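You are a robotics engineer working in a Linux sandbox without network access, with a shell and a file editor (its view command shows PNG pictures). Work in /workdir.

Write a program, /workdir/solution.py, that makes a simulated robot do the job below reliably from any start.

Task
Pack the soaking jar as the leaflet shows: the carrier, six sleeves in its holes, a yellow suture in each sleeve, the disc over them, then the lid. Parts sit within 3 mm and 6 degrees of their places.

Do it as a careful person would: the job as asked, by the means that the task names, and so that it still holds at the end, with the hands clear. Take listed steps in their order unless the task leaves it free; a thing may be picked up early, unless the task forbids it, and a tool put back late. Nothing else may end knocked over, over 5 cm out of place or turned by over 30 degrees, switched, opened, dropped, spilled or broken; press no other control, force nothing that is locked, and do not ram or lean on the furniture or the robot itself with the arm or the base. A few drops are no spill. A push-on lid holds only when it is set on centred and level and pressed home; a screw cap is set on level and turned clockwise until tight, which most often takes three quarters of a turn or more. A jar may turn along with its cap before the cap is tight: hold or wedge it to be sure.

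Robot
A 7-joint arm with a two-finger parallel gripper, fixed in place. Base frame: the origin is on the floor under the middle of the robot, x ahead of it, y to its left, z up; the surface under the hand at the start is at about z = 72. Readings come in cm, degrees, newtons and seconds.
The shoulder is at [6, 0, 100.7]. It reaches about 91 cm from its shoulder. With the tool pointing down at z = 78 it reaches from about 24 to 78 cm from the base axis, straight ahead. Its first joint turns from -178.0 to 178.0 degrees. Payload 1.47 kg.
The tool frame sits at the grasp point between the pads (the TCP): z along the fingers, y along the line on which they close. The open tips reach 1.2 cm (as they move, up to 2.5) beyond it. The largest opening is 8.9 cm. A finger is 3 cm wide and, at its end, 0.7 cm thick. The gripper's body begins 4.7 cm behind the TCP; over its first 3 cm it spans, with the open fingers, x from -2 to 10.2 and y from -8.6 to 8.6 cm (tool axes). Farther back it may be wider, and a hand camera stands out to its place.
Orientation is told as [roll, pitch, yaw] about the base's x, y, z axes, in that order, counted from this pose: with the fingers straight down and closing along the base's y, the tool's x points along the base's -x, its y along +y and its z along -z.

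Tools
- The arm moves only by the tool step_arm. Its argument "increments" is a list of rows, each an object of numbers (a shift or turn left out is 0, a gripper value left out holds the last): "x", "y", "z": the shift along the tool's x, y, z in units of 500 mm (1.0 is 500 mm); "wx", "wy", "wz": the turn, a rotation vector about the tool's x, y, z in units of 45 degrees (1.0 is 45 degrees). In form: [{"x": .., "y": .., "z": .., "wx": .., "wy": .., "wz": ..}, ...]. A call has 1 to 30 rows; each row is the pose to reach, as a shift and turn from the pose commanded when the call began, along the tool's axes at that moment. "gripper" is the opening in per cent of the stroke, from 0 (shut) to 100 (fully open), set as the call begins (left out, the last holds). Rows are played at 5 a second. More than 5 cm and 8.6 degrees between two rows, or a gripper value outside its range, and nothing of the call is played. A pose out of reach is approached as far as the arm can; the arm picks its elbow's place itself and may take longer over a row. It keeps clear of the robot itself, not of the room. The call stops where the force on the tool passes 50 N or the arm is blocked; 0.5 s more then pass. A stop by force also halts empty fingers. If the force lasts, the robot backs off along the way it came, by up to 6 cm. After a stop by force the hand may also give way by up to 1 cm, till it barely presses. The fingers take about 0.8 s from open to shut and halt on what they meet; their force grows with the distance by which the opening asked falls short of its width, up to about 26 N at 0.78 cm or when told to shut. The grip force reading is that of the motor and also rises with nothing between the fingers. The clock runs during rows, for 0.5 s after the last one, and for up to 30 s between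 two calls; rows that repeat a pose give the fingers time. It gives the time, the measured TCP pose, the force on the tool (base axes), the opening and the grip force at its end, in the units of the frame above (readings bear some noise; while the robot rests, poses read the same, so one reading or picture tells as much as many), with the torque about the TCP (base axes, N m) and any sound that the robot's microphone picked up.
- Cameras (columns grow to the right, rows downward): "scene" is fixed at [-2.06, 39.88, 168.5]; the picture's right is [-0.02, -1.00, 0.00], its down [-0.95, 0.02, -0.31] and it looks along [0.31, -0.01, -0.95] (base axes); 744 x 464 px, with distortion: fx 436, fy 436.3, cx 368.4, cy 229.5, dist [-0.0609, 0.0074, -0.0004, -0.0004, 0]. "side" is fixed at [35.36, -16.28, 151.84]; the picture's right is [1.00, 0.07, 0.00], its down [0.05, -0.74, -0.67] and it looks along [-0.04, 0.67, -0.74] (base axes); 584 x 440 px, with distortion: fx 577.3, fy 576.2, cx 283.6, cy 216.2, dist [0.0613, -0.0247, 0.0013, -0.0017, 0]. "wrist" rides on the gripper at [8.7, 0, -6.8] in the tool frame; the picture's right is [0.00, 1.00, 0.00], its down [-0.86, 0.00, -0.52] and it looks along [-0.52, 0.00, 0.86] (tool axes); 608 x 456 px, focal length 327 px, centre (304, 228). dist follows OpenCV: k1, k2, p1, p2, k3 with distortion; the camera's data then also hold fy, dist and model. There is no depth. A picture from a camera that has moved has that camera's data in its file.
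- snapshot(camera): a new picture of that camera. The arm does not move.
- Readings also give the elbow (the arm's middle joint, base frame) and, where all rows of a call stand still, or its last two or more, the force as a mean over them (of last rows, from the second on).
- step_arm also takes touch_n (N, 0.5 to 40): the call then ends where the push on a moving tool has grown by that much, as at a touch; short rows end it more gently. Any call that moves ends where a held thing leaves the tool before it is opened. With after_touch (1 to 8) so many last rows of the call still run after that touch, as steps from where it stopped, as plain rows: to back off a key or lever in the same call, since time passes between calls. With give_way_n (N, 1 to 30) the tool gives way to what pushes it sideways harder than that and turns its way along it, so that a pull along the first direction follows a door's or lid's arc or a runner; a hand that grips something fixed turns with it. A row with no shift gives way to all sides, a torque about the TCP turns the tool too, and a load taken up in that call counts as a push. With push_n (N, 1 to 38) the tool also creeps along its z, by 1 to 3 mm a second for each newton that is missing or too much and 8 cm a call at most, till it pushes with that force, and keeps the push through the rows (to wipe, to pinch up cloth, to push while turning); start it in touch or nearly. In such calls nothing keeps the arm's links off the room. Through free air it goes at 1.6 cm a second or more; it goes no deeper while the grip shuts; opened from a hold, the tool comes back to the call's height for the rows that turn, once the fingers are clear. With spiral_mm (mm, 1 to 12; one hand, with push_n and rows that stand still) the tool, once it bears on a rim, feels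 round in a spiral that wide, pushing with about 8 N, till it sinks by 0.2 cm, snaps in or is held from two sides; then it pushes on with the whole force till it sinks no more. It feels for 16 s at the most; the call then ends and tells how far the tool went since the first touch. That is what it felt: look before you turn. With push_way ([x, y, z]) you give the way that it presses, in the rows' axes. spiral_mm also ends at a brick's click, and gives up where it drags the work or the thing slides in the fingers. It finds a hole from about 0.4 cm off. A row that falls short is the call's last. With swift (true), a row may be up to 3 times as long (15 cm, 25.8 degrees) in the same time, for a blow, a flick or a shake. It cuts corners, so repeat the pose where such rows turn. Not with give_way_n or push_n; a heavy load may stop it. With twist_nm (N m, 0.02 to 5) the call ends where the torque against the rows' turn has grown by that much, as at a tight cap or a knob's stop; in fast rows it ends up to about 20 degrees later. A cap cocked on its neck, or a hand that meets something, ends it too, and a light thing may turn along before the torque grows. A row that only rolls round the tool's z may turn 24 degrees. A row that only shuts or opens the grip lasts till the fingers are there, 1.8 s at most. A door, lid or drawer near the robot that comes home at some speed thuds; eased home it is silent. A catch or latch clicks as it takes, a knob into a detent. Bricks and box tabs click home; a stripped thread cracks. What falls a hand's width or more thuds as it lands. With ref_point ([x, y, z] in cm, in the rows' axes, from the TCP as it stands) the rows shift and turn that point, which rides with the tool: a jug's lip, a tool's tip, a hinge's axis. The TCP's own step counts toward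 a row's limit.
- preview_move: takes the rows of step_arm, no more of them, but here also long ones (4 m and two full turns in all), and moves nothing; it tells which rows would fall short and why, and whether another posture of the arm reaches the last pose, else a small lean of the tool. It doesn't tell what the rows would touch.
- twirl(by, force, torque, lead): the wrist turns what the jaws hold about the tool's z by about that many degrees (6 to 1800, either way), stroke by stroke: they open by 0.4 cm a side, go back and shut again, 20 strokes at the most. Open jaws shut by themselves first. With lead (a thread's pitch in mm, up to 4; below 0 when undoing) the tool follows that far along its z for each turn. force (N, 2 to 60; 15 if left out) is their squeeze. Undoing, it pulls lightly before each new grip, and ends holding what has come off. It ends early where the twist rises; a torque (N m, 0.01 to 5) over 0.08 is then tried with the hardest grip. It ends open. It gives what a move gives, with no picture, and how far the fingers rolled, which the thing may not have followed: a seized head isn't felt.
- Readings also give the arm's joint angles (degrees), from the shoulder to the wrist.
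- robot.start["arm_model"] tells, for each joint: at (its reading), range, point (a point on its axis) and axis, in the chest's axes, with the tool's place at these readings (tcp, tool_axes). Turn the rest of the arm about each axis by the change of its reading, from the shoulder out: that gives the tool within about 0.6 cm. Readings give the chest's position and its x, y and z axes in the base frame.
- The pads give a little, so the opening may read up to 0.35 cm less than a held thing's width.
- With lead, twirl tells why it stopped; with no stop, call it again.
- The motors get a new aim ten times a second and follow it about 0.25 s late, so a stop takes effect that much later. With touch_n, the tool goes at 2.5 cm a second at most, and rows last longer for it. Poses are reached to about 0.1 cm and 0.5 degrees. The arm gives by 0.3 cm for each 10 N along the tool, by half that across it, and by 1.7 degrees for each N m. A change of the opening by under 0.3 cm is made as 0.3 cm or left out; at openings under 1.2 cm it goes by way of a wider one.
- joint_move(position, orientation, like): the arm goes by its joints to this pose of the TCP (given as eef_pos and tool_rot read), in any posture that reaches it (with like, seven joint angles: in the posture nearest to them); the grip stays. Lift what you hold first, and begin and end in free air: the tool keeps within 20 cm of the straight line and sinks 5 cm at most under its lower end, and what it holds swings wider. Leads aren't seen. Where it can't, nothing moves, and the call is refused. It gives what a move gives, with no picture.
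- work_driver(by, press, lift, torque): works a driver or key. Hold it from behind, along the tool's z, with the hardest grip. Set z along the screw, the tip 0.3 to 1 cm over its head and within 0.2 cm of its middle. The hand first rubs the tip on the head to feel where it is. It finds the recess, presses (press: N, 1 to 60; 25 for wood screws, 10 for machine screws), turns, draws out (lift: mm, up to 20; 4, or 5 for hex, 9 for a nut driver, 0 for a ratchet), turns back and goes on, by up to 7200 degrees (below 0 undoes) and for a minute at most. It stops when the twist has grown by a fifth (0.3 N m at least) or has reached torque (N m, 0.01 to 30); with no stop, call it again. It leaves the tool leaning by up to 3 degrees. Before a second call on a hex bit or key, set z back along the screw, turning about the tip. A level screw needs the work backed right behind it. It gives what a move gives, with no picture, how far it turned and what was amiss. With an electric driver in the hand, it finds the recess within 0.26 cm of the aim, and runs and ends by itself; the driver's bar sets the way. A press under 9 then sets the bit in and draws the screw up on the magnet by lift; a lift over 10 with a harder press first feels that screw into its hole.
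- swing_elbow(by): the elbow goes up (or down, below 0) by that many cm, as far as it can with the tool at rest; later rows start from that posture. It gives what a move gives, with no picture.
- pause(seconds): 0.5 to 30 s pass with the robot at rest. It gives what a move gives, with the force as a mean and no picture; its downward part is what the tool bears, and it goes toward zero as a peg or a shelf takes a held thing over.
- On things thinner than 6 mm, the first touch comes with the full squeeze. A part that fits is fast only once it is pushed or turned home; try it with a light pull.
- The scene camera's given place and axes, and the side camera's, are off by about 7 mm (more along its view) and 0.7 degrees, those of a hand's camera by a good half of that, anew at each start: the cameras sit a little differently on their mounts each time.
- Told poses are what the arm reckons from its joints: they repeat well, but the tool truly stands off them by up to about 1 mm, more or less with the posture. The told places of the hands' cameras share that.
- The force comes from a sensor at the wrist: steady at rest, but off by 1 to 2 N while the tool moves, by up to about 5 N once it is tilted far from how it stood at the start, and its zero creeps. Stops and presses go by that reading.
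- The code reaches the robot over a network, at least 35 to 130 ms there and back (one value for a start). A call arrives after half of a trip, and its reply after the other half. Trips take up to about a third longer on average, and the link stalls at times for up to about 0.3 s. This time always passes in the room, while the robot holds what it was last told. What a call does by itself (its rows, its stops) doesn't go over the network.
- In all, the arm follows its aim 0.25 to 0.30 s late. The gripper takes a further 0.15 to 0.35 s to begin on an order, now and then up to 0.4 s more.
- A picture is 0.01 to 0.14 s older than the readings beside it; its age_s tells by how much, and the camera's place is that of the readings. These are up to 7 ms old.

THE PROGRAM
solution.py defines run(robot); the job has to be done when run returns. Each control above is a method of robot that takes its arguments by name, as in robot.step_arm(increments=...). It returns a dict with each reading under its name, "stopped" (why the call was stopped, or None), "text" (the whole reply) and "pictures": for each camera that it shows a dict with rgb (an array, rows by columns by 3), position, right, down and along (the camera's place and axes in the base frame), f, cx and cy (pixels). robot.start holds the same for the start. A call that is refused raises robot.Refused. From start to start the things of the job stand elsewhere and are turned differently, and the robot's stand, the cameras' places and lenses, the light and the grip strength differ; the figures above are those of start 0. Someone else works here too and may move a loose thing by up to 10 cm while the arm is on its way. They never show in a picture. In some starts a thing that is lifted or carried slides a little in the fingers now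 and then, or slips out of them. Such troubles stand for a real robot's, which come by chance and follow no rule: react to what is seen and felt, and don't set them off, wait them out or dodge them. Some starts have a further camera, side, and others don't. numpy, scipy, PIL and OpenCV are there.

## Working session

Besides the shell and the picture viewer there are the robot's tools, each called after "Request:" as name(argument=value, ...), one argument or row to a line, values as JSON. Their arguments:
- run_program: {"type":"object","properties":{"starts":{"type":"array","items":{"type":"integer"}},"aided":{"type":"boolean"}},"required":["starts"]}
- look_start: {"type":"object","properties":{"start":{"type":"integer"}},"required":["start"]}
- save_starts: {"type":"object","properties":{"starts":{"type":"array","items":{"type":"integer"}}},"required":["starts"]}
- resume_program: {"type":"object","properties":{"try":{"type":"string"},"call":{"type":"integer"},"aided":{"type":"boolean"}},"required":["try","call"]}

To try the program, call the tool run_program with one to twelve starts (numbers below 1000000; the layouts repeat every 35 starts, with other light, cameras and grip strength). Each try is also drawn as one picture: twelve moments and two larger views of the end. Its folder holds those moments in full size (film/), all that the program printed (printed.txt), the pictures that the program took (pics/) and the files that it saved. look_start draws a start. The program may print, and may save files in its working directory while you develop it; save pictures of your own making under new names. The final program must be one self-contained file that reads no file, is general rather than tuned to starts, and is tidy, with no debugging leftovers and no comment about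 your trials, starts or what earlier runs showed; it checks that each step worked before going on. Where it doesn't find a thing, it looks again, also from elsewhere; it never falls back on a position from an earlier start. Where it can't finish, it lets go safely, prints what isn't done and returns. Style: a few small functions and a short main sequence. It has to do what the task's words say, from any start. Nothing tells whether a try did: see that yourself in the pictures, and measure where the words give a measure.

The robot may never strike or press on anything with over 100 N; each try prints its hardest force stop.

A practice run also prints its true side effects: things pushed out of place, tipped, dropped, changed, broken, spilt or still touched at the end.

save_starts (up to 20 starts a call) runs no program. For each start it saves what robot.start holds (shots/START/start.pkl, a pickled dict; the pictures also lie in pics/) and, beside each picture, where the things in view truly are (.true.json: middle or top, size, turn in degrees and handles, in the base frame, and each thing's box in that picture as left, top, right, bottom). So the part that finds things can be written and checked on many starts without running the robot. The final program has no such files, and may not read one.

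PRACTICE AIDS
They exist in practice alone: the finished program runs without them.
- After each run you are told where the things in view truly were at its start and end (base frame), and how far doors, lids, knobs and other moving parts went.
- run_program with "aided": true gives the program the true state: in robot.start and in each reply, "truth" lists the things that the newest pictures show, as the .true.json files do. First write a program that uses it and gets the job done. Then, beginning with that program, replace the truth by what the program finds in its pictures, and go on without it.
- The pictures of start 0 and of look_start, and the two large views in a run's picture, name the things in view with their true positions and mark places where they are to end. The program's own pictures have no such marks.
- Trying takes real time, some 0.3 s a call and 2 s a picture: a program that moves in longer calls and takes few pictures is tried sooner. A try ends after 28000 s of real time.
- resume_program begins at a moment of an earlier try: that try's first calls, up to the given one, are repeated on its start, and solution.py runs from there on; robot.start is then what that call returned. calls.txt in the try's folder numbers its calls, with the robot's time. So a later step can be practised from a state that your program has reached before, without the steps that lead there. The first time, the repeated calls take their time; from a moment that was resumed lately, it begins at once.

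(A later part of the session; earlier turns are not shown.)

```bash
cd /workdir && sed -n 1,450p dev/core.py
```

```text
"""Packs the soaking jar: carrier, six sleeves, six sutures, disc, lid.

Everything is found with the wrist camera, by matching the circular edges of the parts.
Lengths are in cm and angles in degrees. The place of a part is the middle of its foot.
The hand's attitude is a heading (where its camera side points) and a lean (toward that side).
"""
from collections import namedtuple
from contextlib import suppress
from copy import copy
from itertools import permutations, product

import cv2
import numpy as np
from scipy.optimize import least_squares, minimize
from scipy.spatial.transform import Rotation as Rot

TABLE = 72.0
UP = np.array([0, 0, 1.0])
SHOULDER = np.array([6, 0, 100.7])
REACH = 64.9                         # from shoulder to wrist
STROKE = 8.88
DOWN = np.diag([-1, 1, -1])          # the tool's axes where its angles read zero
PINCH = np.array([-1.1, 0, 2.45])    # tool frame: the corner of the pads that takes a part
CAMERA = np.array([8.7, 0, -6.8])    # tool frame

# A circular edge, or six of them on an orbit. Sign: +1 darker inside, -1 brighter inside, 0 either.
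Ring = namedtuple('Ring', 'radius height sign channel orbit phase', defaults=('grey', 0, 0))
# The rings that show a thing, the least clarity that counts as a match, and rings that may show as well.
Look = namedtuple('Look', 'rings least hints', defaults=((),))
Sighting = namedtuple('Sighting', 'clarity place yaw')
# far, near, held: its rings from afar, from straight above and in the hand; body: (radius, height) of
# its outline; grip, width: the height on it where it is taken, and its thickness there; and heights of
# its foot over the table: rest before packing, mouth where it enters its seat, free where it is let go;
# play: the step by which it feels for its seat.
Part = namedtuple('Part', 'name far near body rest held grip width mouth free play', defaults=(None,) * 6)

HOLES = Ring(0.38, 3.25, 1, orbit=2.9)
SLEEVE_FOOT = Ring(0.28, 0.1, -1)
SLEEVE_TOP = Ring(0.46, 5.8, -1), Ring(0.3, 5.8, 1)
SUTURE_RINGS = tuple(Ring(0.22, z, -1, 'yellow') for z in (4.2, 2.8, 5.6))
DISC_PLATE = Ring(3.8, 0.2, 0), Ring(0.19, 0.2, 0, orbit=3.1, phase=30), Ring(0.19, 0.2, 0, orbit=1.9)
RIM_LOOK = Look((Ring(5.28, 7.95, 0), Ring(5.0, 7.95, 0)), 0.3)
JAR_LOOK = Look((Ring(5.25, 0.05, 0), Ring(5.0, 0.6, 0)) + RIM_LOOK.rings, 0.35)
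CARRIER_LOOK = Look((Ring(4.67, 3.4, -1), HOLES), 0.45)
LOADED_LOOK = Look(CARRIER_LOOK.rings[:1], 0.5,
                   (Ring(0.34, 11, 0), HOLES, Ring(0.3, 6.3, 1, orbit=2.9), Ring(0.46, 6.3, -1, orbit=2.9)))
DISC_LOOK = Look((Ring(0.42, 1.6, 1), Ring(1.08, 1.55, 0)) + DISC_PLATE, 0.4)
COVERED_LOOK = Look(DISC_PLATE, 0.35, (Ring(1.08, 1.55, 0), Ring(0.34, 3.6, 0)))
LID_LOOK = Look((Ring(1.21, 6.8, 1), Ring(5.5, 1.0, 0), Ring(4.6, 1.85, 0)), 0.55)
RACK_HOLE, RACK_HALF_WIDTH = Ring(0.38, 2.8, 1), 2.25
STEM = tuple((0.4, z) for z in np.arange(7, 11.1, 0.5))
WALL = (5.3, 3.4), (5.3, 5.4), (5.3, 7.4), (5.0, 7.4)

CARRIER = Part('carrier', CARRIER_LOOK, CARRIER_LOOK, ((4.7, 0), (4.7, 3.4)) + STEM, 0,
               Look(CARRIER_LOOK.rings, 0.2), grip=8.6, width=0.8, mouth=8, free=0.6, play=0.25)
SLEEVE = Part('sleeve', Look(SLEEVE_TOP + (Ring(0.42, 2.2, 1, 'blue'),), 0.35), Look(SLEEVE_TOP, 0.6),
              ((0.45, 4.2), (0.45, 5), (0.45, 5.8)), 0.6,
              grip=4.9, width=0.85, mouth=4, free=3.1, play=0.18)
SUTURE = Part('suture', Look(SUTURE_RINGS, 0.2), Look(SUTURE_RINGS, 0.4), ((0.4, 4.6), (0.4, 5.4), (0.4, 6.2)), 0.6,
              grip=4.9, width=0.45, mouth=6.9, free=3.1, play=0.28)
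DISC = Part('disc', DISC_LOOK, DISC_LOOK, ((3.8, 0.2), (1.1, 1.6)), 0,
            Look(DISC_PLATE[:2], 0.2), grip=0.7, width=2.2, mouth=11.6, free=8, play=0.18)
LID = Part('lid', LID_LOOK, LID_LOOK, ((5.5, 1), (4, 3.5), (1.2, 5.5), (1.2, 7)), 0,
           Look(LID_LOOK.rings[1:], 0.2), grip=5.6, width=2.4, mouth=8, free=7.2, play=0.18)
JAR = Part('jar', JAR_LOOK, JAR_LOOK, ((5.3, 4), (5.3, 6), (5.3, 8), (5.0, 8)), 0)
# The jar once a part is in it, known by that part's rings.
JAR_WITH = {CARRIER: Part('jar', LOADED_LOOK, LOADED_LOOK, WALL + STEM, CARRIER.free),
            DISC: Part('jar', COVERED_LOOK, COVERED_LOOK, ((5.3, 0), (0.4, 3.6)), DISC.free),
            LID: Part('jar', LID_LOOK, LID_LOOK, LID.body, LID.free)}
PARTS = CARRIER, LID, DISC, JAR, SLEEVE, SUTURE
PINS = SLEEVE, SUTURE
# Ways to look over the table: bearings from its middle, and the turn of the hand.
SWEEPS = ((-44, -22, 0, 22), 80), ((52, 30, 8, -14, -36), -80), ((-33, -11, 11, 33), 0)
# Views of the carrier: the turn and lean of the hand, and the angle at which the camera sees it.
CALIBRATION = (135, 6, 36), (90, 36, 36), (50, 10, 12), (-50, 10, 36), (-90, 25, 12), (-135, 6, 25)
# Where a part feels for its seat: steps from the aim and their direction, first along the pads, where it can slide.
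NUDGES = [(0, 0), *product((1, 2), (0, 180)), *product((1, 2), (60, 240, 120, 300))]


class Trouble(Exception):
    """A step cannot be done."""


class Slipped(Exception):
    """The held part has left the fingers."""


# ---------------------------------------------------------------- geometry

def unit(angle):
    angle = np.radians(angle)
    return np.stack([np.cos(angle), np.sin(angle), 0 * angle], -1)


def apart(a, b):
    """Horizontal distance."""
    return np.linalg.norm((a - b)[..., :2], axis=-1)


def level(point, z):
    return np.array([point[0], point[1], z])


def bearing(point, origin=SHOULDER):
    return np.degrees(np.arctan2(point[1] - origin[1], point[0] - origin[0]))


def unwind(heading, point):
    """The same heading, within half a turn of the arm's direction at that point."""
    return bearing(point) + (heading - bearing(point) + 180) % 360 - 180


def attitude(heading, lean):
    """The tool's axes as columns."""
    cos, sin = np.cos(np.radians(lean)), np.sin(np.radians(lean))
    x, z = cos * unit(heading) + sin * UP, sin * unit(heading) - cos * UP
    return np.c_[x, np.cross(z, x), z]


def outline(part, place):
    return np.vstack([place + height * UP + radius * unit(np.arange(0, 360, 45 if radius < 1 else 6))
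                      for radius, height in part.body])


def posture(pinch, axes):
    """The arm's spare reach, and its ease: it steers badly with a straight wrist or an upright upper arm."""
    x, y, z = (pinch - SHOULDER) @ axes - PINCH
    inward = 1 - 7.6 / np.hypot(x, y)
    wrist = axes @ [x * inward, y * inward, z - 24.7]
    reach = np.linalg.norm(wrist)
    spread, rise = np.degrees(np.arcsin([min(1, reach / REACH), wrist[2] / reach]))
    forearm = attitude(bearing(SHOULDER + wrist), spread + rise - 4)[:, 2]
    bend = np.degrees(np.arccos(np.clip(forearm @ axes[:, 2], -1, 1)))
    return REACH - reach, np.clip(min(bend, 2 * (spread - rise - 7)) / 25, 0, 1)


def clearance(pinch, axes, opening, obstacles):
    """The least distance from the fingers, palm, camera and wrist to the obstacle points."""
    x, y, z = ((obstacles - pinch) @ axes + PINCH).T
    thickness = 0.7 + 0.45 * np.clip(2.5 - z, 0, 9)
    boxes = np.array([[abs(x) - 1.5, (abs(y) - opening / 2 - thickness) * 0.9, z - 2.5],
                      [abs(x) - 2.7, abs(y) - 6, z + 4.7],
                      [abs(x - 6) - 4.5, abs(y) - 1.7, z + 4.7],
                      [abs(x) - 6, abs(y) - 5, z + 7.5]])
    return (np.linalg.norm(np.maximum(boxes, 0), axis=1) + np.minimum(boxes.max(1), 0)).min()


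def viewpoint(target, axes, height, angle):
    """Where the pinch goes, at that height, to see the target at that angle from the tool's z."""
    ray = axes @ [-np.sin(np.radians(angle)), 0, np.cos(np.radians(angle))]
    point = target - axes @ (CAMERA - PINCH)
    return point + ray * (height - point[2]) / ray[2]


# ---------------------------------------------------------------- vision

class View:
    """A picture of the wrist camera in which rings can be matched."""

    def __init__(self, picture, mount):
        self.told = np.array(picture['position']), np.c_[picture['right'], picture['down'], picture['along']]
        self.focal, self.middle = picture['f'], np.array([picture['cx'], picture['cy']])
        self.remount(mount)
        rgb = cv2.GaussianBlur(picture['rgb'].astype(np.float32), (0, 0), 0.7)
        red, green, blue = cv2.split(rgb * np.float32(110 / np.median(rgb[:len(rgb) // 2], axis=(0, 1))))
        self.channels = dict(grey=(red + green + blue) / 3, blue=np.maximum(blue - (red + green) / 2 - 15, 0),
                             yellow=np.maximum(np.minimum(red, green) - 1.25 * blue - 3, 0))

    def remount(self, mount):
        """Corrects the camera's told pose by a shift and a turn along its own axes."""
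        origin, axes = self.told
        self.origin = origin + axes @ mount[:3]
        self.axes = axes @ Rot.from_rotvec(mount[3:], degrees=True).as_matrix()

    def turned(self, turn, pivot):
        """The same picture, had the camera and all it shows been turned about the pivot."""
        view = copy(self)
        view.origin, view.axes = pivot + turn @ (self.origin - pivot), turn @ self.axes
        return view

    def project(self, points):
        local = (points - self.origin) @ self.axes
        return local[..., :2] / local[..., 2:] * self.focal + self.middle

    def hide(self, points):
        """Leaves out of the matches in grey what lies behind these points' hull."""
        cv2.fillConvexPoly(self.channels['grey'], cv2.convexHull(self.project(points).astype(np.int32)), np.nan)

    def sample(self, channel, places, offsets):
        """The picture's value at each place plus each offset."""
        a = np.float32((places - self.origin) @ self.axes).T[:, :, None]
        b = np.float32(offsets @ self.axes).T[:, None]
        scale = np.float32(self.focal) / (a[2] + b[2])
        u, v = ((a[i] + b[i]) * scale + np.float32(self.middle[i]) for i in (0, 1))
        return cv2.remap(self.channels[channel], u, v, cv2.INTER_LINEAR, borderValue=np.nan)

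    def steps(self, ring, places, yaw, gap, count, skew=0):
        """Brightness steps across a ring (along it, with a skew of 90), in twelve arcs of count probes."""
        turn = (np.arange(12 * count) + 0.5) * 30 / count
        angle = turn * 6 if ring.orbit else turn
        edge = ring.orbit * unit(yaw + ring.phase + turn // 60 * 60) + ring.radius * unit(angle) + ring.height * UP
        outer, inner = (self.sample(ring.channel, places, edge + side * unit(angle + skew)) for side in (gap, -gap))
        return (outer - inner).reshape(-1, 12, count)

    def strength(self, ring, *probes):
        """Peaks sharply where the ring lies on an edge."""
        arcs = self.steps(ring, *probes).mean(2)
        return np.nan_to_num(np.arcsinh((arcs * ring.sign if ring.sign else abs(arcs)) / 2)).mean(1)

    def clarity(self, ring, *probes):
        """Near 1 where the whole ring shows, however faintly; near 0 on anything else."""
        across, along = self.steps(ring, *probes), self.steps(ring, *probes, 90)
        energy = (across ** 2 + along ** 2).mean(2) + 2
        across, along = across.mean(2), along.mean(2)
        power = across * (abs(across) * ring.sign if ring.sign else across)
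        return np.nan_to_num((power - along ** 2) / energy).mean(1)

    def shows(self, ring, place, yaw=0):
        """The clarity of one ring at one place."""
        return self.clarity(ring, place[None], yaw, 0.8 * self.pixel(place), 8)[0]

    def patch(self, channel, point, *radii):
        """The picture's values on circles round a point."""
        circles = np.vstack([radius * unit(np.arange(0, 360, 30)) for radius in radii])
        return self.sample(channel, point[None], circles)[0]

    def pixel(self, place):
        """The width of a pixel at a place."""
        return np.linalg.norm(place - self.origin) / self.focal

    def refine(self, look, place, blur=0.15, free_height=False):
        """The best match near a place."""
        rings, ray = look.rings + look.hints, (place - self.origin) / (place - self.origin)[2]
        orbits, fine, pose = [ring for ring in rings if ring.orbit], 0.8 * self.pixel(place), np.zeros(4)
        shifted = lambda pose: place + [pose[0], pose[1], 0] + (3 * pose[3] * ray if free_height else 0)
        cost = lambda pose: -sum(self.strength(ring, shifted(pose)[None], 20 * pose[2], gap, 8)[0] for ring in rings)
        match = lambda yaw: sum(self.clarity(ring, shifted(pose)[None], yaw, gap, 8)[0] for ring in orbits)
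        for gap in (blur, fine, fine) if orbits else (blur, fine):
            pose[2] = max(np.arange(0, 60, 1.5), key=match) / 20
            options = dict(initial_simplex=pose + gap * np.eye(5, 4, -1), xatol=0.005, fatol=0.01)
            pose = minimize(cost, pose, method='Nelder-Mead', options=options).x
        shown = [self.shows(ring, shifted(pose), 20 * pose[2]) for ring in look.rings]
        return Sighting((np.mean(shown) + min(shown)) / 2, shifted(pose), 20 * pose[2])

    def search(self, look, near, span, most=1, free_height=False):
        """The best matches within span of a place and at its height, the clearest first."""
        pitch = min(0.2, span / 10)
        steps, blur = np.arange(-span, span + 0.01, pitch), 0.8 * max(pitch, self.pixel(near))
        places = near + np.stack(np.broadcast_arrays(steps[:, None], steps, 0), -1).reshape(-1, 3)
        rough = np.zeros(len(places))
        for ring in (ring for ring in look.rings + look.hints if not ring.orbit):
            batches = np.array_split(places, 1 + len(places) // 1000)
            rough += np.concatenate([self.clarity(ring, batch, 0, blur, 3) for batch in batches])
            best = np.argsort(-rough)[:max(1000, len(places) // 8)]
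            places, rough = places[best], rough[best]
        found = []
        while len(places) and len(found) < most:
            found.append(self.refine(look, places[0], blur, free_height))
            places = places[apart(places, places[0]) > min(1.5, span / 3)]
        return sorted(found, key=lambda sighting: -sighting.clarity)


def foot_offset(view, part, foot, heading):
    """How far ahead of its supposed place the foot of a held pin shows; 0 if a finger hides it."""
    ahead = np.arange(-1.4, 1.4, 0.03)
    places, across = foot + np.outer(ahead, unit(heading)), unit(heading + 90)
    if part is SUTURE:
        yellow = view.sample('yellow', places, np.outer(np.linspace(-0.3, 0.3, 13), across)).max(1)
        end = np.argmin(yellow > 6)
        return ahead[end] + 0.13 if end > 4 and (yellow[end - 4] > 20 or ahead[end] > 0) else 0
    match = np.max([view.clarity(SLEEVE_FOOT, places + aside * across, 0, 0.05, 4) for aside in (-0.1, 0, 0.1)], 0)
    return ahead[match.argmax()] if match.max() > 0.55 else 0


def lying_pins(view, part, near, span):
    """Bright rods on the table within span of a place: the middle of each, and the heading to its thin foot."""
    steps, rods = np.arange(-span, span, 0.06), []
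    rows, columns = level(near, TABLE + 0.3) + np.outer(steps, unit(0)), np.outer(steps, unit(90))
    table = view.sample(part.near.rings[0].channel, rows, columns)
    ridges = cv2.morphologyEx(np.nan_to_num(table, nan=255), cv2.MORPH_TOPHAT, np.ones((25, 25)))
    _, labels, stats, _ = cv2.connectedComponentsWithStats(np.uint8(ridges > (10 if part is SUTURE else 20)))
    for label in np.flatnonzero((stats[:, 4] > 800 * part.width) & (stats[:, 4] < 2000)):
        points = near[:2] + steps[np.argwhere(labels == label)]
        axes = np.linalg.svd(points - points.mean(0), full_matrices=False)[2]
        along, across = axes @ points.T
        middle = (along.min() + along.max()) / 2
        if 5 < np.ptp(along) < 7.2 and np.ptp(across) < part.width + 0.45:
            x, y = axes[0] * np.sign(middle - along.mean())
            rods.append((level([middle, across.mean()] @ axes, TABLE), np.degrees(np.arctan2(y, x))))
            trace('rod', rods[-1], np.ptp(along), np.ptp(across), middle - along.mean(), stats[label, 4])
    return rods


def hole_place(carrier, angle):
    """The carrier's hole that lies nearest to that direction from its middle."""
    return carrier.place + HOLES.orbit * unit(carrier.yaw + 60 * round((angle - carrier.yaw) / 60))


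def fit_mount(mount, shots):
    """The camera's error on its mount, from (view, sighting) pairs of the carrier at rest."""
    last = shots[-1][1]
    marks = []
    for view, seen in shots:
        for hole in last.yaw + np.arange(0, 360, 60):
            found = view.refine(Look((HOLES._replace(orbit=0),), 0), hole_place(seen, hole))
            if found.clarity > 0.7:
                marks.append((view, hole, view.project(found.place + HOLES.height * UP)))

    def misses(guess):
        for view, _ in shots:
            view.remount(guess[:6])
        carrier = Sighting(1, level(guess[6:], TABLE + HOLES.height), guess[8])
        pixels = [view.project(hole_place(carrier, hole)) - pixel for view, hole, pixel in marks]
        return np.r_[np.ravel(pixels), guess[:6] / 2]

    fit = least_squares(misses, np.r_[mount, last.place[:2], last.yaw], loss='soft_l1', f_scale=0.5)
    return fit.x[:6], np.median(abs(fit.fun)) if len(marks) > 20 else np.inf


# ---------------------------------------------------------------- the arm

class Hand:
    """Moves the tip: the pinch, or the foot of the part that is held."""

    def __init__(self, robot):
        self.robot, self.mount = robot, np.zeros(6)
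        self.held, self.tip = None, PINCH
        self.upright = 0    # the lean at which the held part stands upright
        self.read(robot.start)

    def read(self, reply):
        self.tcp, self.opening = np.array(reply['eef_pos'], float), reply['grip_width']
        self.axes = Rot.from_euler('xyz', reply['tool_rot'], degrees=True).as_matrix() @ DOWN
        self.heading = unwind(np.degrees(np.arctan2(self.axes[1, 0], self.axes[0, 0])), self.tcp)
        self.lean = np.degrees(np.arcsin(self.axes[2, 0]))
        self.twist, stopped = reply['joint angles'][2], reply.get('stopped')
        if self.held and (self.opening < 0.2 or 'left the tool' in (stopped or '')):
            trace('EVENT slip', self.held.name, self.at)
            lost, self.held, self.tip = self.held, None, PINCH
            raise Slipped(lost.name)
        return stopped

    @property
    def at(self):
        return self.tcp + self.axes @ self.tip

    def row(self, point, heading, lean):
        axes = attitude(heading, lean)
        shift = (point - axes @ self.tip - self.tcp) @ self.axes / 50
        turn = Rot.from_matrix(self.axes.T @ axes).as_rotvec(degrees=True) / 45
        return dict(zip(('x', 'y', 'z', 'wx', 'wy', 'wz'), map(float, np.r_[shift, turn])))

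    def move(self, point, heading, lean, step=3.5, **options):
        """Goes there in a straight line; returns why it was stopped, if it was."""
        for _ in range(3):
            start, end = np.r_[self.at, self.heading, self.lean], np.r_[point, unwind(heading, point), lean]
            count = 1 + int(max(np.linalg.norm(point - self.at) / step, np.linalg.norm((end - start)[3:]) / 7))
            rows = [self.row(pose[:3], *pose[3:]) for pose in np.linspace(start, end, count + 1)[1:29]]
            stopped = self.read(self.robot.step_arm(increments=rows + rows[-1:] * 2, **options))
            if stopped or len(rows) == count:
                return stopped

    def travel(self, point, heading, lean):
        """Goes to a pose through free air, and sees to it that the arm is not twisted there."""
        for attempt in range(3):
            if attempt or abs(self.twist) > 45:
                self.straighten(unwind(heading, point) - bearing(point))
            self.move(point, heading, lean)
            arrived = np.linalg.norm(self.at - point) < 1 and self.axes[:, 2] @ attitude(heading, lean)[:, 2] > 0.998
            if arrived and (attempt or abs(self.twist) < 70):
                return
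            trace('EVENT travel', arrived, self.twist, self.at - point)
        raise Trouble('the arm cannot reach far enough')

    def settle(self, point, heading, lean, **options):
        """Like move, but corrects what is left."""
        for _ in range(3):
            stopped = self.move(point, heading, lean, **options)
            if stopped or apart(self.at, point) < 0.05:
                return stopped

    def rise(self, height):
        if height > self.at[2] + 0.3:
            self.move(level(self.at, height), self.heading, self.lean, step=2)

    def straighten(self, side):
        """Brings the elbow back over the line from shoulder to hand, from which it drifts."""
        self.rise(TABLE + 20)
        toward, turn = bearing(self.at), np.copysign(70, side)
        axes = attitude(toward + turn, self.lean)
        position = level(SHOULDER + 56 * unit(toward), TABLE + 21) - axes @ self.tip
        angles = Rot.from_matrix(axes @ DOWN).as_euler('xyz', degrees=True)
        with suppress(self.robot.Refused):
            self.read(self.robot.joint_move(position=position.tolist(), orientation=angles.tolist(),
                                            like=[toward, 20, 0, 100, 0, 60, -turn]))
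        trace('straighten', self.twist)

    def open(self, opening):
        self.held, self.tip = None, PINCH
        self.read(self.robot.step_arm(increments=[dict(x=0.0)], gripper=100 * opening / STROKE))

    def grasp(self, part, foot):
        """Shuts the fingers; tells whether the part is between them."""
        self.open(0)
        trace('gripped', part.name, self.opening)
        if abs(self.opening - part.width) > 0.35:
            self.open(part.width + 1.2)
            return False
        self.held, self.tip = part, (foot - self.tcp) @ self.axes * [1, 0, 1]
        self.upright = self.lean
        return True

    def touch_down(self, spot):
        """Comes down at a spot until it touches the table or something low."""
        if not self.settle(level(spot, TABLE + 3.5), self.heading, self.lean, touch_n=6):
            self.move(level(spot, TABLE - 1), self.heading, self.lean, step=0.2, touch_n=2.5)
        trace('touch', self.at - level(spot, TABLE), _ST['rep']['ft_force'], self.heading - bearing(self.at), self.lean)

    def look(self):
        view = View(self.robot.snapshot(camera='wrist')['pictures']['wrist'], self.mount)
        end = 2.6 - 1.3 * (self.opening / STROKE) ** 2
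        for side in (1, -1):
            finger = np.array([[x, side * (self.opening / 2 + y), z] for x in (-1.6, 1.6)
                               for y, z in ((0, end), (0.9, end), (0, -3), (2.5, -3))])
            view.hide(self.tcp + finger @ self.axes.T)
        if self.held:
            self.measure_held(view)
        return view

    def measure_held(self, view):
        """Finds the foot of the held part, as it may have slid in the fingers, and hides the part in the view."""
        part, axes = self.held, attitude(self.heading, self.upright)
        view = view.turned(axes @ self.axes.T, self.at)
        if part in PINS:
            ahead = foot_offset(view, part, self.at, self.heading) if self.upright < 32 else 0
            shift = ahead * unit(self.heading)
            trace('held', part.name, ahead, self.opening)
        else:
            seen = view.search(part.held, self.at, 0.7, free_height=True)[0]
            shift = (seen.place - self.at) * (seen.clarity > part.held.least)
            trace('held', part.name, seen, (seen.place - self.at) @ attitude(self.heading, 0), self.opening)
        view.hide(np.vstack([outline(part, self.at), self.at]))
        size = np.linalg.norm(shift[:2])
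        trust = size ** 2 / (size ** 2 + 0.15 ** 2) if size < 1.2 else 0
        trace('EVENT slid' if size > 0.35 else 'shift', part.name, shift @ attitude(self.heading, 0))
        self.tip = self.tip + trust * shift @ axes
        if part in PINS:
            self.upright -= np.degrees(trust * ahead / part.grip)
```

```bash
cd /workdir && sed -n 450,900p dev/core.py
```

```text
# ---------------------------------------------------------------- the job

class Bench:
    """What is known of the things on the table, and the steps of the job."""

    def __init__(self, robot):
        self.hand = Hand(robot)
        scene = robot.start['pictures']['scene']
        origin, along = np.array(scene['position']), np.array(scene['along'])
        self.middle = bearing(origin + along * (TABLE - origin[2]) / along[2])
        self.known = {part: [] for part in PARTS}    # sightings of what stands on the table
        self.vessel, self.jar = JAR, None            # how the jar looks now, and where it was last seen
        self.rims = []                               # where its rim showed in each picture
        self.vacant = {}                             # the holes that still lack a sleeve, a suture
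        self.homes = {part: [] for part in PARTS}    # where parts were taken from

    def obstacles(self, but):
        """Points on all things, but the one at that place."""
        return np.vstack([outline(part, seen.place) for part, sightings in self.known.items()
                          for seen in sightings if apart(seen.place, but) > 1.5] + [level(SHOULDER, TABLE)])

    def safe_height(self):
        return TABLE + (9.5 if self.hand.held is CARRIER else 12.8)

    # ------------------------------------------------------------ looking

    def sweep(self, bearings, turn):
        """Pictures of the table from high up."""
        self.hand.rise(TABLE + 20)
        for toward in self.middle + np.array(bearings):
            with suppress(Trouble):
                self.hand.travel(level(SHOULDER + 57 * unit(toward), TABLE + 26), toward + turn, 31)
            yield self.hand.look()

    def note(self, part, sightings):
        """Keeps those sightings that are clear and do not lie inside another thing."""
        for seen in sorted(sightings, key=lambda seen: -seen.clarity):
            room = lambda other: part.body[0][0] + other.body[0][0] + (1.2 if other is part else -0.5)
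            free = all(apart(seen.place, known.place) > room(other)
                       for other in self.known for known in self.known[other])
            if seen.clarity > part.far.least and free and len(self.known[part]) < (8 if part in PINS else 1):
                self.known[part].append(seen)

    def survey(self, parts, sweep):
        """Notes where these parts seem to stand."""
        views = list(self.sweep(*sweep))
        for part in parts:
            self.known[part], most = [], 9 if part in PINS else 3
            self.note(part, [seen for view in views
                             for seen in view.search(part.far, level(view.origin, TABLE + part.rest), 32, most)])
            trace('survey', part.name, np.array([seen.clarity for seen in self.known[part]]))

    def locate(self, parts):
        """Surveys the table, further round while a part is missing."""
        for sweep in SWEEPS:
            self.survey(parts, sweep)
            parts = [part for part in parts if not self.known[part]]
            if not parts:
                return
        raise Trouble('cannot find the ' + parts[0].name)

    def candidates(self, part):
        """Places where such a part may stand: those known, then those of new surveys. Those passed are forgotten."""
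        for sweep in (None,) + SWEEPS:
            if sweep:
                self.survey([part], sweep)
            while self.known[part]:
                yield self.known[part][0].place
                del self.known[part][0]

    def view(self, target, heading, lean=20, angle=20):
        """A close picture of a place, from just above all that stands on the table."""
        hand, top = self.hand, self.safe_height()
        hand.rise(top)
        for turn in np.linspace(unwind(heading, target) - bearing(target), 0, 15):
            axes = attitude(bearing(target) + turn, lean)
            hang = axes @ (hand.tip - PINCH)
            pinch = viewpoint(target, axes, top - hang[2], angle)
            if posture(pinch, axes)[0] > 3:
                break
        hand.travel(pinch + hang, bearing(target) + turn, lean)
        return hand.look()

    def calibrate(self):
        """Measures how the camera sits on the hand, from pictures of the carrier from all sides."""
        for _ in range(3):
            self.locate([CARRIER])
            seen, shots = self.known[CARRIER][0], []
            for turn, lean, angle in CALIBRATION:
                view = self.view(seen.place + 3 * UP, bearing(seen.place) + turn, lean, angle)
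                seen = max((view.search(CARRIER.near, level(seen.place, TABLE + height), 12, 2, free_height=True)[0]
                            for height in (0, -1.2, 1.2)), key=lambda seen: seen.clarity)
                trace('calibrate', seen)
                if seen.clarity < CARRIER.near.least:
                    break
                shots.append((view, seen))
            else:
                mount, miss = fit_mount(self.hand.mount, shots)
                trace('mount', mount, miss)
                if miss < 0.6:
                    self.hand.mount = mount
                    return
        raise Trouble('cannot calibrate the camera')

    def find_jar(self, *pose):
        """Looks at the jar from close by, searching for it if it has been moved."""
        for place in self.candidates(self.vessel):
            view = self.view(level(place, TABLE + 4), *pose)
            seen = view.search(self.vessel.near, place, 1.5, 3)[0]
            trace('jar', seen, seen.place - place, np.array([view.shows(r, seen.place, seen.yaw) for r in self.vessel.near.rings + self.vessel.near.hints]))
            if seen.clarity > self.vessel.near.least:
                self.known[self.vessel], self.jar = [seen], level(seen.place, TABLE)
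                self.rims.append(view.search(RIM_LOOK, self.jar, 0.4)[0].place)
                return view
            trace('EVENT jar gone')
        raise Trouble('cannot find the jar')

    def rim(self):
        """The middle of the jar's rim. The glass shows faintly, so the last pictures are taken together."""
        return np.median([place for place in self.rims[-7:] if apart(place, self.jar) < 0.8] or [self.jar], 0)

    def see_holes(self, view):
        """Notes which holes are dark, so lack a sleeve, and which show no yellow."""
        carrier, self.vacant = self.known[self.vessel][0], {SLEEVE: [], SUTURE: []}
        for angle in carrier.yaw + np.arange(0, 360, 60):
            hole = hole_place(carrier, angle)
            around = np.median(view.patch('grey', hole + 3.4 * UP, 0.9))
            if view.patch('grey', hole + 3.1 * UP, 0.08, 0.16, 0.22).mean() < 0.42 * around:
                self.vacant[SLEEVE].append(angle)
            if np.percentile(view.patch('yellow', hole + 6.3 * UP, 0.08, 0.16, 0.22), 75) < 6:
                self.vacant[SUTURE].append(angle)

    # ------------------------------------------------------------ handling

    def aim(self, pinch, lean, opening, obstacles, top, turns=range(-140, 141, 5)):
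        """The heading with most room to work at a place, and a mark for it."""
        obstacles = np.vstack([obstacles[apart(obstacles, pinch) < 16 + abs(lean) / 8], level(pinch, 0)])

        def mark(turn):
            axes = attitude(bearing(pinch) + turn, lean)
            reach, ease = np.min([posture(pose, axes) for pose in (pinch, level(pinch, top))], 0)
            room = clearance(pinch, axes, opening, obstacles)
            return min(0.5, room, reach - 0.5, 0.2 + reach / 10, 0.25 + ease / 4) - abs(turn) / 1500

        best, turn = max((mark(turn), turn) for turn in turns)
        return best, bearing(pinch) + turn

    def aim_put(self, part, goal, lean):
        top = self.safe_height() + part.grip
        return self.aim(goal + part.grip * UP, lean, part.width + 0.6, self.obstacles(goal), top)

    def plan(self, part, place):
        """The heading to take a part with, and the lean for its whole carry."""
        plans, obstacles, goal, top = [], self.obstacles(place), self.goal(part), self.safe_height() + part.grip
        for lean in range(15, 43, 3):
            mark, heading = self.aim(place + part.grip * UP, lean, part.width + 1.2, obstacles, top)
            plans.append((min(mark, self.aim_put(part, goal, lean)[0]) - abs(lean - 21) / 120, heading, lean))
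        trace('plan', np.array(max(plans)))
        return max(plans)[1:]

    def goal(self, part):
        """Where the foot of the next such part is to be let go."""
        if part not in PINS:
            return level(self.rim() if part is LID else self.jar, TABLE + part.free)
        if not self.vacant[part]:
            raise Trouble('no hole seems free for the ' + part.name)
        farthest = max(self.vacant[part], key=lambda angle: unit(angle) @ unit(self.middle))
        return level(hole_place(self.known[self.vessel][0], farthest), TABLE + part.free)

    def grip(self, part, place):
        """Grips the part that stands at a place; tells whether it has it."""
        hand, pinch, (heading, lean) = self.hand, place + part.grip * UP, self.plan(part, place)
        hand.open(part.width + 1.2)
        hand.travel(level(pinch, hand.at[2]), heading, lean)
        stopped = hand.move(pinch + 2 * UP, heading, lean, touch_n=6) or hand.settle(pinch, heading, lean, touch_n=6)
        trace('EVENT missed' if stopped else 'at', part.name, stopped, hand.at - pinch)
        self.homes.setdefault(part, []).append(place)
        return not stopped and hand.grasp(part, place)

    def take(self, part):
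        """Finds a part, looks at it closely and grips it; tells whether it has one."""
        for place in self.candidates(part):
            view = self.view(place + part.grip * UP / 2, self.plan(part, place)[0])
            seen = view.search(part.near, place, 1.2, 2)[0]
            trace('take', part.name, seen, seen.place - place)
            if seen.clarity > part.near.least:
                if part in PINS:
                    self.note(part, view.search(part.far, place, 4, 3))
                if self.grip(part, seen.place):
                    del self.known[part][0]
                    return True
            trace('EVENT not there', part.name, seen)
        return False

    def lower(self, goal, mouth, heading, nudges=NUDGES):
        """Lowers the held part's foot to the goal, feeling round if it meets an edge. Tells whether it got there."""
        hand, lean, pin = self.hand, self.hand.upright, self.hand.held in PINS
        hand.travel(level(goal, hand.at[2]), heading, lean)
        for radius, angle in nudges:
            spot = goal + radius * hand.held.play * unit(heading + angle)
            if not hand.settle(level(spot, mouth + 0.9), heading, lean, touch_n=4):
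                hand.move((spot + goal) / 2 if pin else spot - UP, heading, lean, step=0.3, touch_n=3)
            trace('down', hand.held.name, radius, angle, hand.at - goal, hand.opening)
            if hand.at[2] < goal[2] - 0.45:
                break
            if hand.at[2] < goal[2] + (0.25 if pin else 0.45):
                return True
            trace('EVENT blocked', hand.held.name, hand.at - goal)
            hand.rise(max(hand.at[2] + 0.5, mouth + 0.9))
        return False

    def put(self, part):
        """Brings the held part to its seat and lets go. Where it does not go in, looks at both again."""
        hand = self.hand
        for count in (5, 5, 13, 13):
            heading = self.aim_put(part, self.goal(part), hand.upright)[1]
            self.find_jar(heading, *((20, 20) if part in PINS else (hand.upright, 11)))
            goal = self.goal(part)
            heading = self.aim_put(part, goal, hand.upright)[1]
            if self.lower(goal, TABLE + part.mouth, heading, NUDGES[:count]):
                if part is LID:
                    hand.move(goal - UP, heading, hand.upright, step=0.3, touch_n=8)
                hand.open(max(1.25, part.width + 0.6))
                return
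        raise Trouble('the %s does not go in' % part.name)

    # ------------------------------------------------------------ after a slip

    def landed(self, part):
        """Where a part that has just slipped may stand. A sleeve may land upright on its rack or on the table,
        so it is looked at from two sides, which tells its height."""
        if part is not SLEEVE:
            return [Sighting(0, home, 0) for home in self.homes[part][-1:]]
        spot, matches, found = level(self.hand.at, TABLE), [], []
        views = [self.view(spot + 6 * UP, self.hand.heading, lean) for lean in (5, 35)]
        for (first, second), height in product(permutations(views), (0, part.rest, RACK_HOLE.height)):
            for seen in first.search(part.near, spot + height * UP, 6, 5):
                again = second.refine(part.near, seen.place)
                matches.append(seen._replace(clarity=seen.clarity + again.clarity - 3 * apart(seen.place, again.place)))
        for seen in sorted(matches, key=lambda seen: -seen.clarity):
            if seen.clarity > 1 and all(apart(seen.place, known.place) > 1 for known in self.known[part] + found):
                found.append(seen)
        trace('landed', *found)
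        return found

    def fallen(self, part):
        """Close sightings of pins that lie by the way from rack to jar, up to three of each."""
        way = np.linspace(self.homes[part], [self.jar], 8)
        for view in (view for sweep in SWEEPS for view in self.sweep(*sweep)):
            for place, _ in lying_pins(view, part, view.origin, 32):
                likely = apart(place, self.jar) > 7 and apart(way, place).min() < (13 if part is SLEEVE else 25)
                for _ in range(3 * likely):
                    rods = lying_pins(self.view(place, bearing(place) + 60), part, place, 8)
                    if not rods:
                        break
                    yield min(rods, key=lambda rod: apart(rod[0], place))

    def roll_away(self, point, row):
        """Rolls what lies at a point away from the rack, under the shut fingertips."""
        hand, hole = self.hand, row[apart(row, point).argmin()]
        away = bearing(point, hole)
        spot = hole + (RACK_HALF_WIDTH + 0.6) * unit(away)
        hand.rise(self.safe_height())
        hand.open(0)
        hand.travel(level(spot, hand.at[2]), away, 0)
        hand.touch_down(spot)
        hand.move(hand.at + 3 * unit(away) - 0.1 * UP, away, 0, step=1, touch_n=10)
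        trace('raked', hand.at - spot, _ST['rep']['ft_force'])

    def take_fallen(self, part):
        """Grips a lying pin from above, where there is room and if possible by its thick part."""
        hand, top, opening = self.hand, self.safe_height(), part.width + 1
        holes = [level(home, TABLE + RACK_HOLE.height) for home in self.homes[part]
                 if abs(home[2] - TABLE - part.rest) < 0.3]
        row = np.vstack(np.linspace(holes[0], holes, 30))
        rack = np.vstack([row + RACK_HALF_WIDTH * unit(angle) for angle in range(0, 360, 20)])
        flaws = {-2: 0, -3.7: 0.15, -0.5: 0.15, 0.6: 0.3}    # how poor a grip is, by its place along the pin
        for middle, heading in self.fallen(part):
            gap = apart(row, middle).min() - RACK_HALF_WIDTH
            obstacles = np.vstack([self.obstacles(middle)] + [rack] * int(gap > 0))
            turn = np.clip(unwind(heading, middle) - bearing(middle), -168, 168)
            pinch = lambda along, aside: middle + attitude(heading, 0) @ [along, aside, 0]
            mark = lambda along, aside, lean: (self.aim(pinch(along, aside), lean, opening, obstacles, top, [turn])[0]
                                               - lean / 40 - flaws[along])
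            along, aside, lean = max(product(flaws, (0, 0.35, -0.35), (0, 8)), key=lambda plan: mark(*plan))
            trace('lying', middle, turn, along, aside, lean, mark(along, aside, lean), gap)
            hand.open(opening)
            hand.travel(level(pinch(along, aside), top), bearing(middle) + turn, lean)
            hand.touch_down(pinch(along, aside))
            if hand.grasp(part, level(middle, hand.at[2])):
                return True
            if 0 < gap < 2:
                self.roll_away(middle, row)
            else:
                flaws[along] += 0.4
        return False

    def stand_up(self, part):
        """Stands a fallen pin in its rack: lays it on top, grips it anew from aslant, and tilts the hand over."""
        hand, home, slant, opening = self.hand, level(self.homes[part][0], TABLE), 47, part.width + 1.1
        view = self.view(home + RACK_HOLE.height * UP, bearing(home) + 60)
        hole = view.search(Look((RACK_HOLE,), 0), home, 4, 3)[0]
        trace('hole', hole)
        if hole.clarity < 0.6 or not self.take_fallen(part):
            raise Trouble('cannot find or grip the ' + part.name)
        top, seat, obstacles = hole.place + RACK_HOLE.height * UP, hole.place + UP, self.obstacles(home)
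        half = part.body[-1][1] / 2
        sideways = [side * turn for side in (1, -1) for turn in range(55, 141, 5)]
        heading = self.aim(top, slant, opening, obstacles, self.safe_height(), sideways)[1]
        hand.rise(self.safe_height())
        hand.travel(level(top, hand.at[2]), heading, hand.lean)
        hand.touch_down(top)
        hand.open(part.width + 0.85)
        hand.move(top - (half - 0.9) * unit(heading) + 0.7 * UP, heading, slant, touch_n=6)
        hand.touch_down(hand.at)
        if hand.grasp(part, top + half * unit(heading) + 0.25 * UP):
            hand.upright = hand.lean - 90
            hand.rise(self.safe_height())
            _, heading = self.aim(seat + 5.3 * UP, hand.upright, opening, obstacles, self.safe_height() + 5.3, sideways)
            self.lower(seat, top[2], heading)
            hand.open(opening)
        self.homes[part].append(hole.place + part.rest * UP)
        self.known[part] = self.landed(part)

    # ------------------------------------------------------------ the steps

    def is_packed(self, part):
        """Looks whether the part is in its seat; for sleeves and sutures, whether all six are."""
        if part in PINS:
            self.see_holes(self.find_jar(self.hand.heading))
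            trace('done', part.name, len(self.vacant[part]))
            return not self.vacant[part]
        view, vessel = self.view(self.jar + 4 * UP, self.hand.heading), JAR_WITH[part]
        seen = view.search(vessel.near, self.goal(part), 1.5, 3)[0]
        trace('done', part.name, seen, seen.place - self.goal(part), np.array([view.shows(r, seen.place, seen.yaw) for r in vessel.near.rings + vessel.near.hints]))
        if seen.clarity < vessel.near.least or apart(seen.place, self.jar) > 0.7:
            return False
        del self.known[self.vessel]
        self.vessel, self.known[vessel] = vessel, [seen]
        if part is CARRIER:
            self.see_holes(view)
        return True

    def centre_carrier(self):
        """The carrier has some play in the jar: shifts it to the middle."""
        hand = self.hand
        for _ in range(3):
            self.find_jar(hand.heading)
            place, middle = (level(point, TABLE + CARRIER.free) for point in (self.jar, self.rim()))
            trace('centre', middle, place - middle)
            if apart(place, middle) < 0.12:
                return
            if self.grip(CARRIER._replace(grip=10.1), place):
                hand.settle(middle + 0.3 * UP, hand.heading, hand.lean, touch_n=6)
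                hand.move(middle - 0.1 * UP, hand.heading, hand.lean, step=0.2, touch_n=3)
                hand.open(CARRIER.width + 1.2)

    def pack(self, part):
        """Takes and puts such parts until they are seen to be in their seats."""
        for _ in range(14 if part in PINS else 5):
            try:
                if part is LID:
                    self.centre_carrier()
                if self.take(part):
                    self.put(part)
                elif part in PINS and self.homes[part]:
                    self.stand_up(part)
                else:
                    raise Trouble('cannot find or grip the ' + part.name)
            except Slipped as lost:
                print('The %s slipped out of the fingers.' % lost)
                self.known[part][:0] = self.landed(part)
            if self.is_packed(part):
                return
        raise Trouble('the %s will not stay in its place' % part.name)

    def stand_clear(self):
        """Sets down what is still held where it was taken from, and lifts the hand."""
        hand = self.hand
        with suppress(Slipped):
            if hand.held:
                home = self.homes[hand.held][-1]
                hand.rise(self.safe_height())
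                with suppress(Trouble):
                    self.lower(home + 0.3 * UP, home[2] + 2.2, hand.heading)
                hand.move(level(hand.at, TABLE), hand.heading, hand.lean, step=0.3, touch_n=3)
                hand.open(hand.held.width + 1.2)
        hand.rise(TABLE + 22)


def run(robot):
    bench = Bench(robot)
    steps = [CARRIER, SLEEVE, SUTURE, DISC, LID]
    try:
        bench.hand.straighten(1)
        bench.calibrate()
        bench.locate(PARTS)
        bench.jar = bench.known[JAR][0].place
        while steps:
            bench.pack(steps[0])
            steps.pop(0)
    except (Trouble, robot.Refused) as trouble:
        print('Stopped: %s. Not done: %s.' % (trouble, ', '.join(part.name for part in steps)))
    bench.stand_clear()
```

```bash
cd /workdir && grep -n -i -A60 "take lid" runs/034_start73/out.txt | cut -c1-230 | head -120; ls runs/034_start73 runs/034_start73/pics | tail -20; cat dev/ev.py | head -80
```

```text
185: 691.2 #58 c330 take lid <0.94 [42.67 47.07 72.  ] 0.3> [-0.04  0.01  0.  ]
186- 691.2 #58 c330 plan [ 0.48 82.08 21.  ]
187- 701.0 #58 c335 at lid None [ 0.01 -0.04  0.01]
188- 702.4 #58 c336 gripped lid 2.39
189- 706.9 #59 c339 held lid <0.20 [26.17 48.95 84.87] 1.9> [ 0.58 -0.47 -0.21] 2.39
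190- 706.9 #59 c339 EVENT slid lid [ 0.58 -0.47 -0.21]
191- 706.9 #59 c339 jar <0.73 [30.51 57.81 80.  ] 11.1> [ 0.09 -0.    0.  ] [0.83 0.67 0.86 0.62 0.48]
192- 713.4 #59 c342 down lid 0 0 [0.04 0.1  1.01] 2.39
193- 713.4 #59 c342 EVENT blocked lid [0.04 0.1  1.01]
194- 719.8 #59 c347 down lid 1 0 [0.07 0.15 0.97] 2.39
195- 719.8 #59 c347 EVENT blocked lid [0.07 0.15 0.97]
196- 723.8 #59 c350 down lid 1 180 [-0.15 -0.06  0.99] 2.39
197- 723.8 #59 c350 EVENT blocked lid [-0.15 -0.06  0.99]
198- 727.9 #59 c353 down lid 2 0 [0.1  0.36 0.91] 2.39
199- 727.9 #59 c353 EVENT blocked lid [0.1  0.36 0.91]
200- 733.0 #59 c357 down lid 2 180 [-0.11 -0.22  1.09] 2.39
201- 733.0 #59 c357 EVENT blocked lid [-0.11 -0.22  1.09]
202- 737.4 #60 c361 held lid <0.20 [26.31 48.79 84.85] 0.3> [ 0.    0.05 -0.06] 2.39
203- 737.4 #60 c361 shift lid [ 0.    0.05 -0.06]
204- 737.4 #60 c361 jar <0.69 [30.43 57.76 80.  ] 11.4> [-0.07 -0.05  0.  ] [0.77 0.63 0.86 0.8  0.65]
205- 744.1 #60 c364 down lid 0 0 [0.07 0.07 1.02] 2.39
206- 744.1 #60 c364 EVENT blocked lid [0.07 0.07 1.02]
207- 749.3 #60 c368 down lid 1 0 [0.04 0.21 0.95] 2.39
208- 749.3 #60 c368 EVENT blocked lid [0.04 0.21 0.95]
209- 755.6 #60 c373 down lid 1 180 [-0.13 -0.1   1.07] 2.39
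210- 755.6 #60 c373 EVENT blocked lid [-0.13 -0.1   1.07]
211- 762.0 #60 c378 down lid 2 0 [0.21 0.4  0.97] 2.39
212- 762.0 #60 c378 EVENT blocked lid [0.21 0.4  0.97]
213- 766.0 #60 c381 down lid 2 180 [-0.15 -0.27  1.08] 2.39
214- 766.0 #60 c381 EVENT blocked lid [-0.15 -0.27  1.08]
215- 770.3 #61 c385 held lid <0.32 [26.56 48.04 84.55] 0.9> [-0.52  0.55  0.23] 2.39
216- 770.3 #61 c385 EVENT slid lid [-0.52  0.55  0.23]
217- 770.3 #61 c385 jar <0.77 [30.48 57.77 80.  ] 12.9> [0.05 0.01 0.  ] [0.78 0.74 0.88 0.63 0.76]
218- 777.4 #61 c388 down lid 0 0 [-0.01  0.07 -0.03] 2.39
219- 782.0 #62 c392 done lid <0.82 [30.35 57.92 79.2 ] 0.1> [-0.01  0.11  0.  ] [0.97 0.82 0.78]
338_wrist.json
338_wrist.png
347_wrist.json
347_wrist.png
354_wrist.json
354_wrist.png
356_wrist.json
356_wrist.png
372_wrist.json
372_wrist.png
374_wrist.json
374_wrist.png
383_wrist.json
383_wrist.png
406_wrist.json
406_wrist.png
431_wrist.json
431_wrist.png
438_wrist.json
438_wrist.png
import sys,pickle,glob,re; sys.path.insert(0,'dev')
from core import *
np.set_printoptions(precision=2,suppress=True,linewidth=200)
N=dict(carrier='suture carrier',jar='glass soaking jar',disc='hold-down disc',lid='domed lid',sleeve='needle sleeve',suture='suture hank')
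HALF=dict(carrier=5.5,jar=4,disc=.8,lid=3.5,sleeve=2.9,suture=3.1)
M=pickle.load(open('dev/mounts.pkl','rb'))
class FakeRobot:
    def __init__(s,l): s.l=l
    def snapshot(s,camera): return dict(pictures=dict(wrist=s.l['pic']))
def view(l):
    h=Hand.__new__(Hand); h.robot=FakeRobot(l); h.mount=l['mount']; h.opening=l['w']; h.tcp=l['p']; h.axes=l['R']; h.tip=PINCH; h.held=None; return h.look()
def logs(pat,tag=''):
    for d in sorted(glob.glob('runs/'+pat)):
        if d=='runs/008_start15' or not glob.glob(d+'/log.pkl'): continue
        L=pickle.load(open(d+'/log.pkl','rb'))
        for i,l in enumerate(L):
            l['id']='%s#%d'%(d[5:].replace('start',''),i); l['all']=L; l['i']=i
            if d in M: l['mount']=M[d]
            if re.search(tag,l['tag']): yield l
def tr(l,n): return [t for t in l['truth'] or [] if t['name']==N[n]]
def foot(t,n): return np.array(t['centre'])-HALF[n]*UP
```

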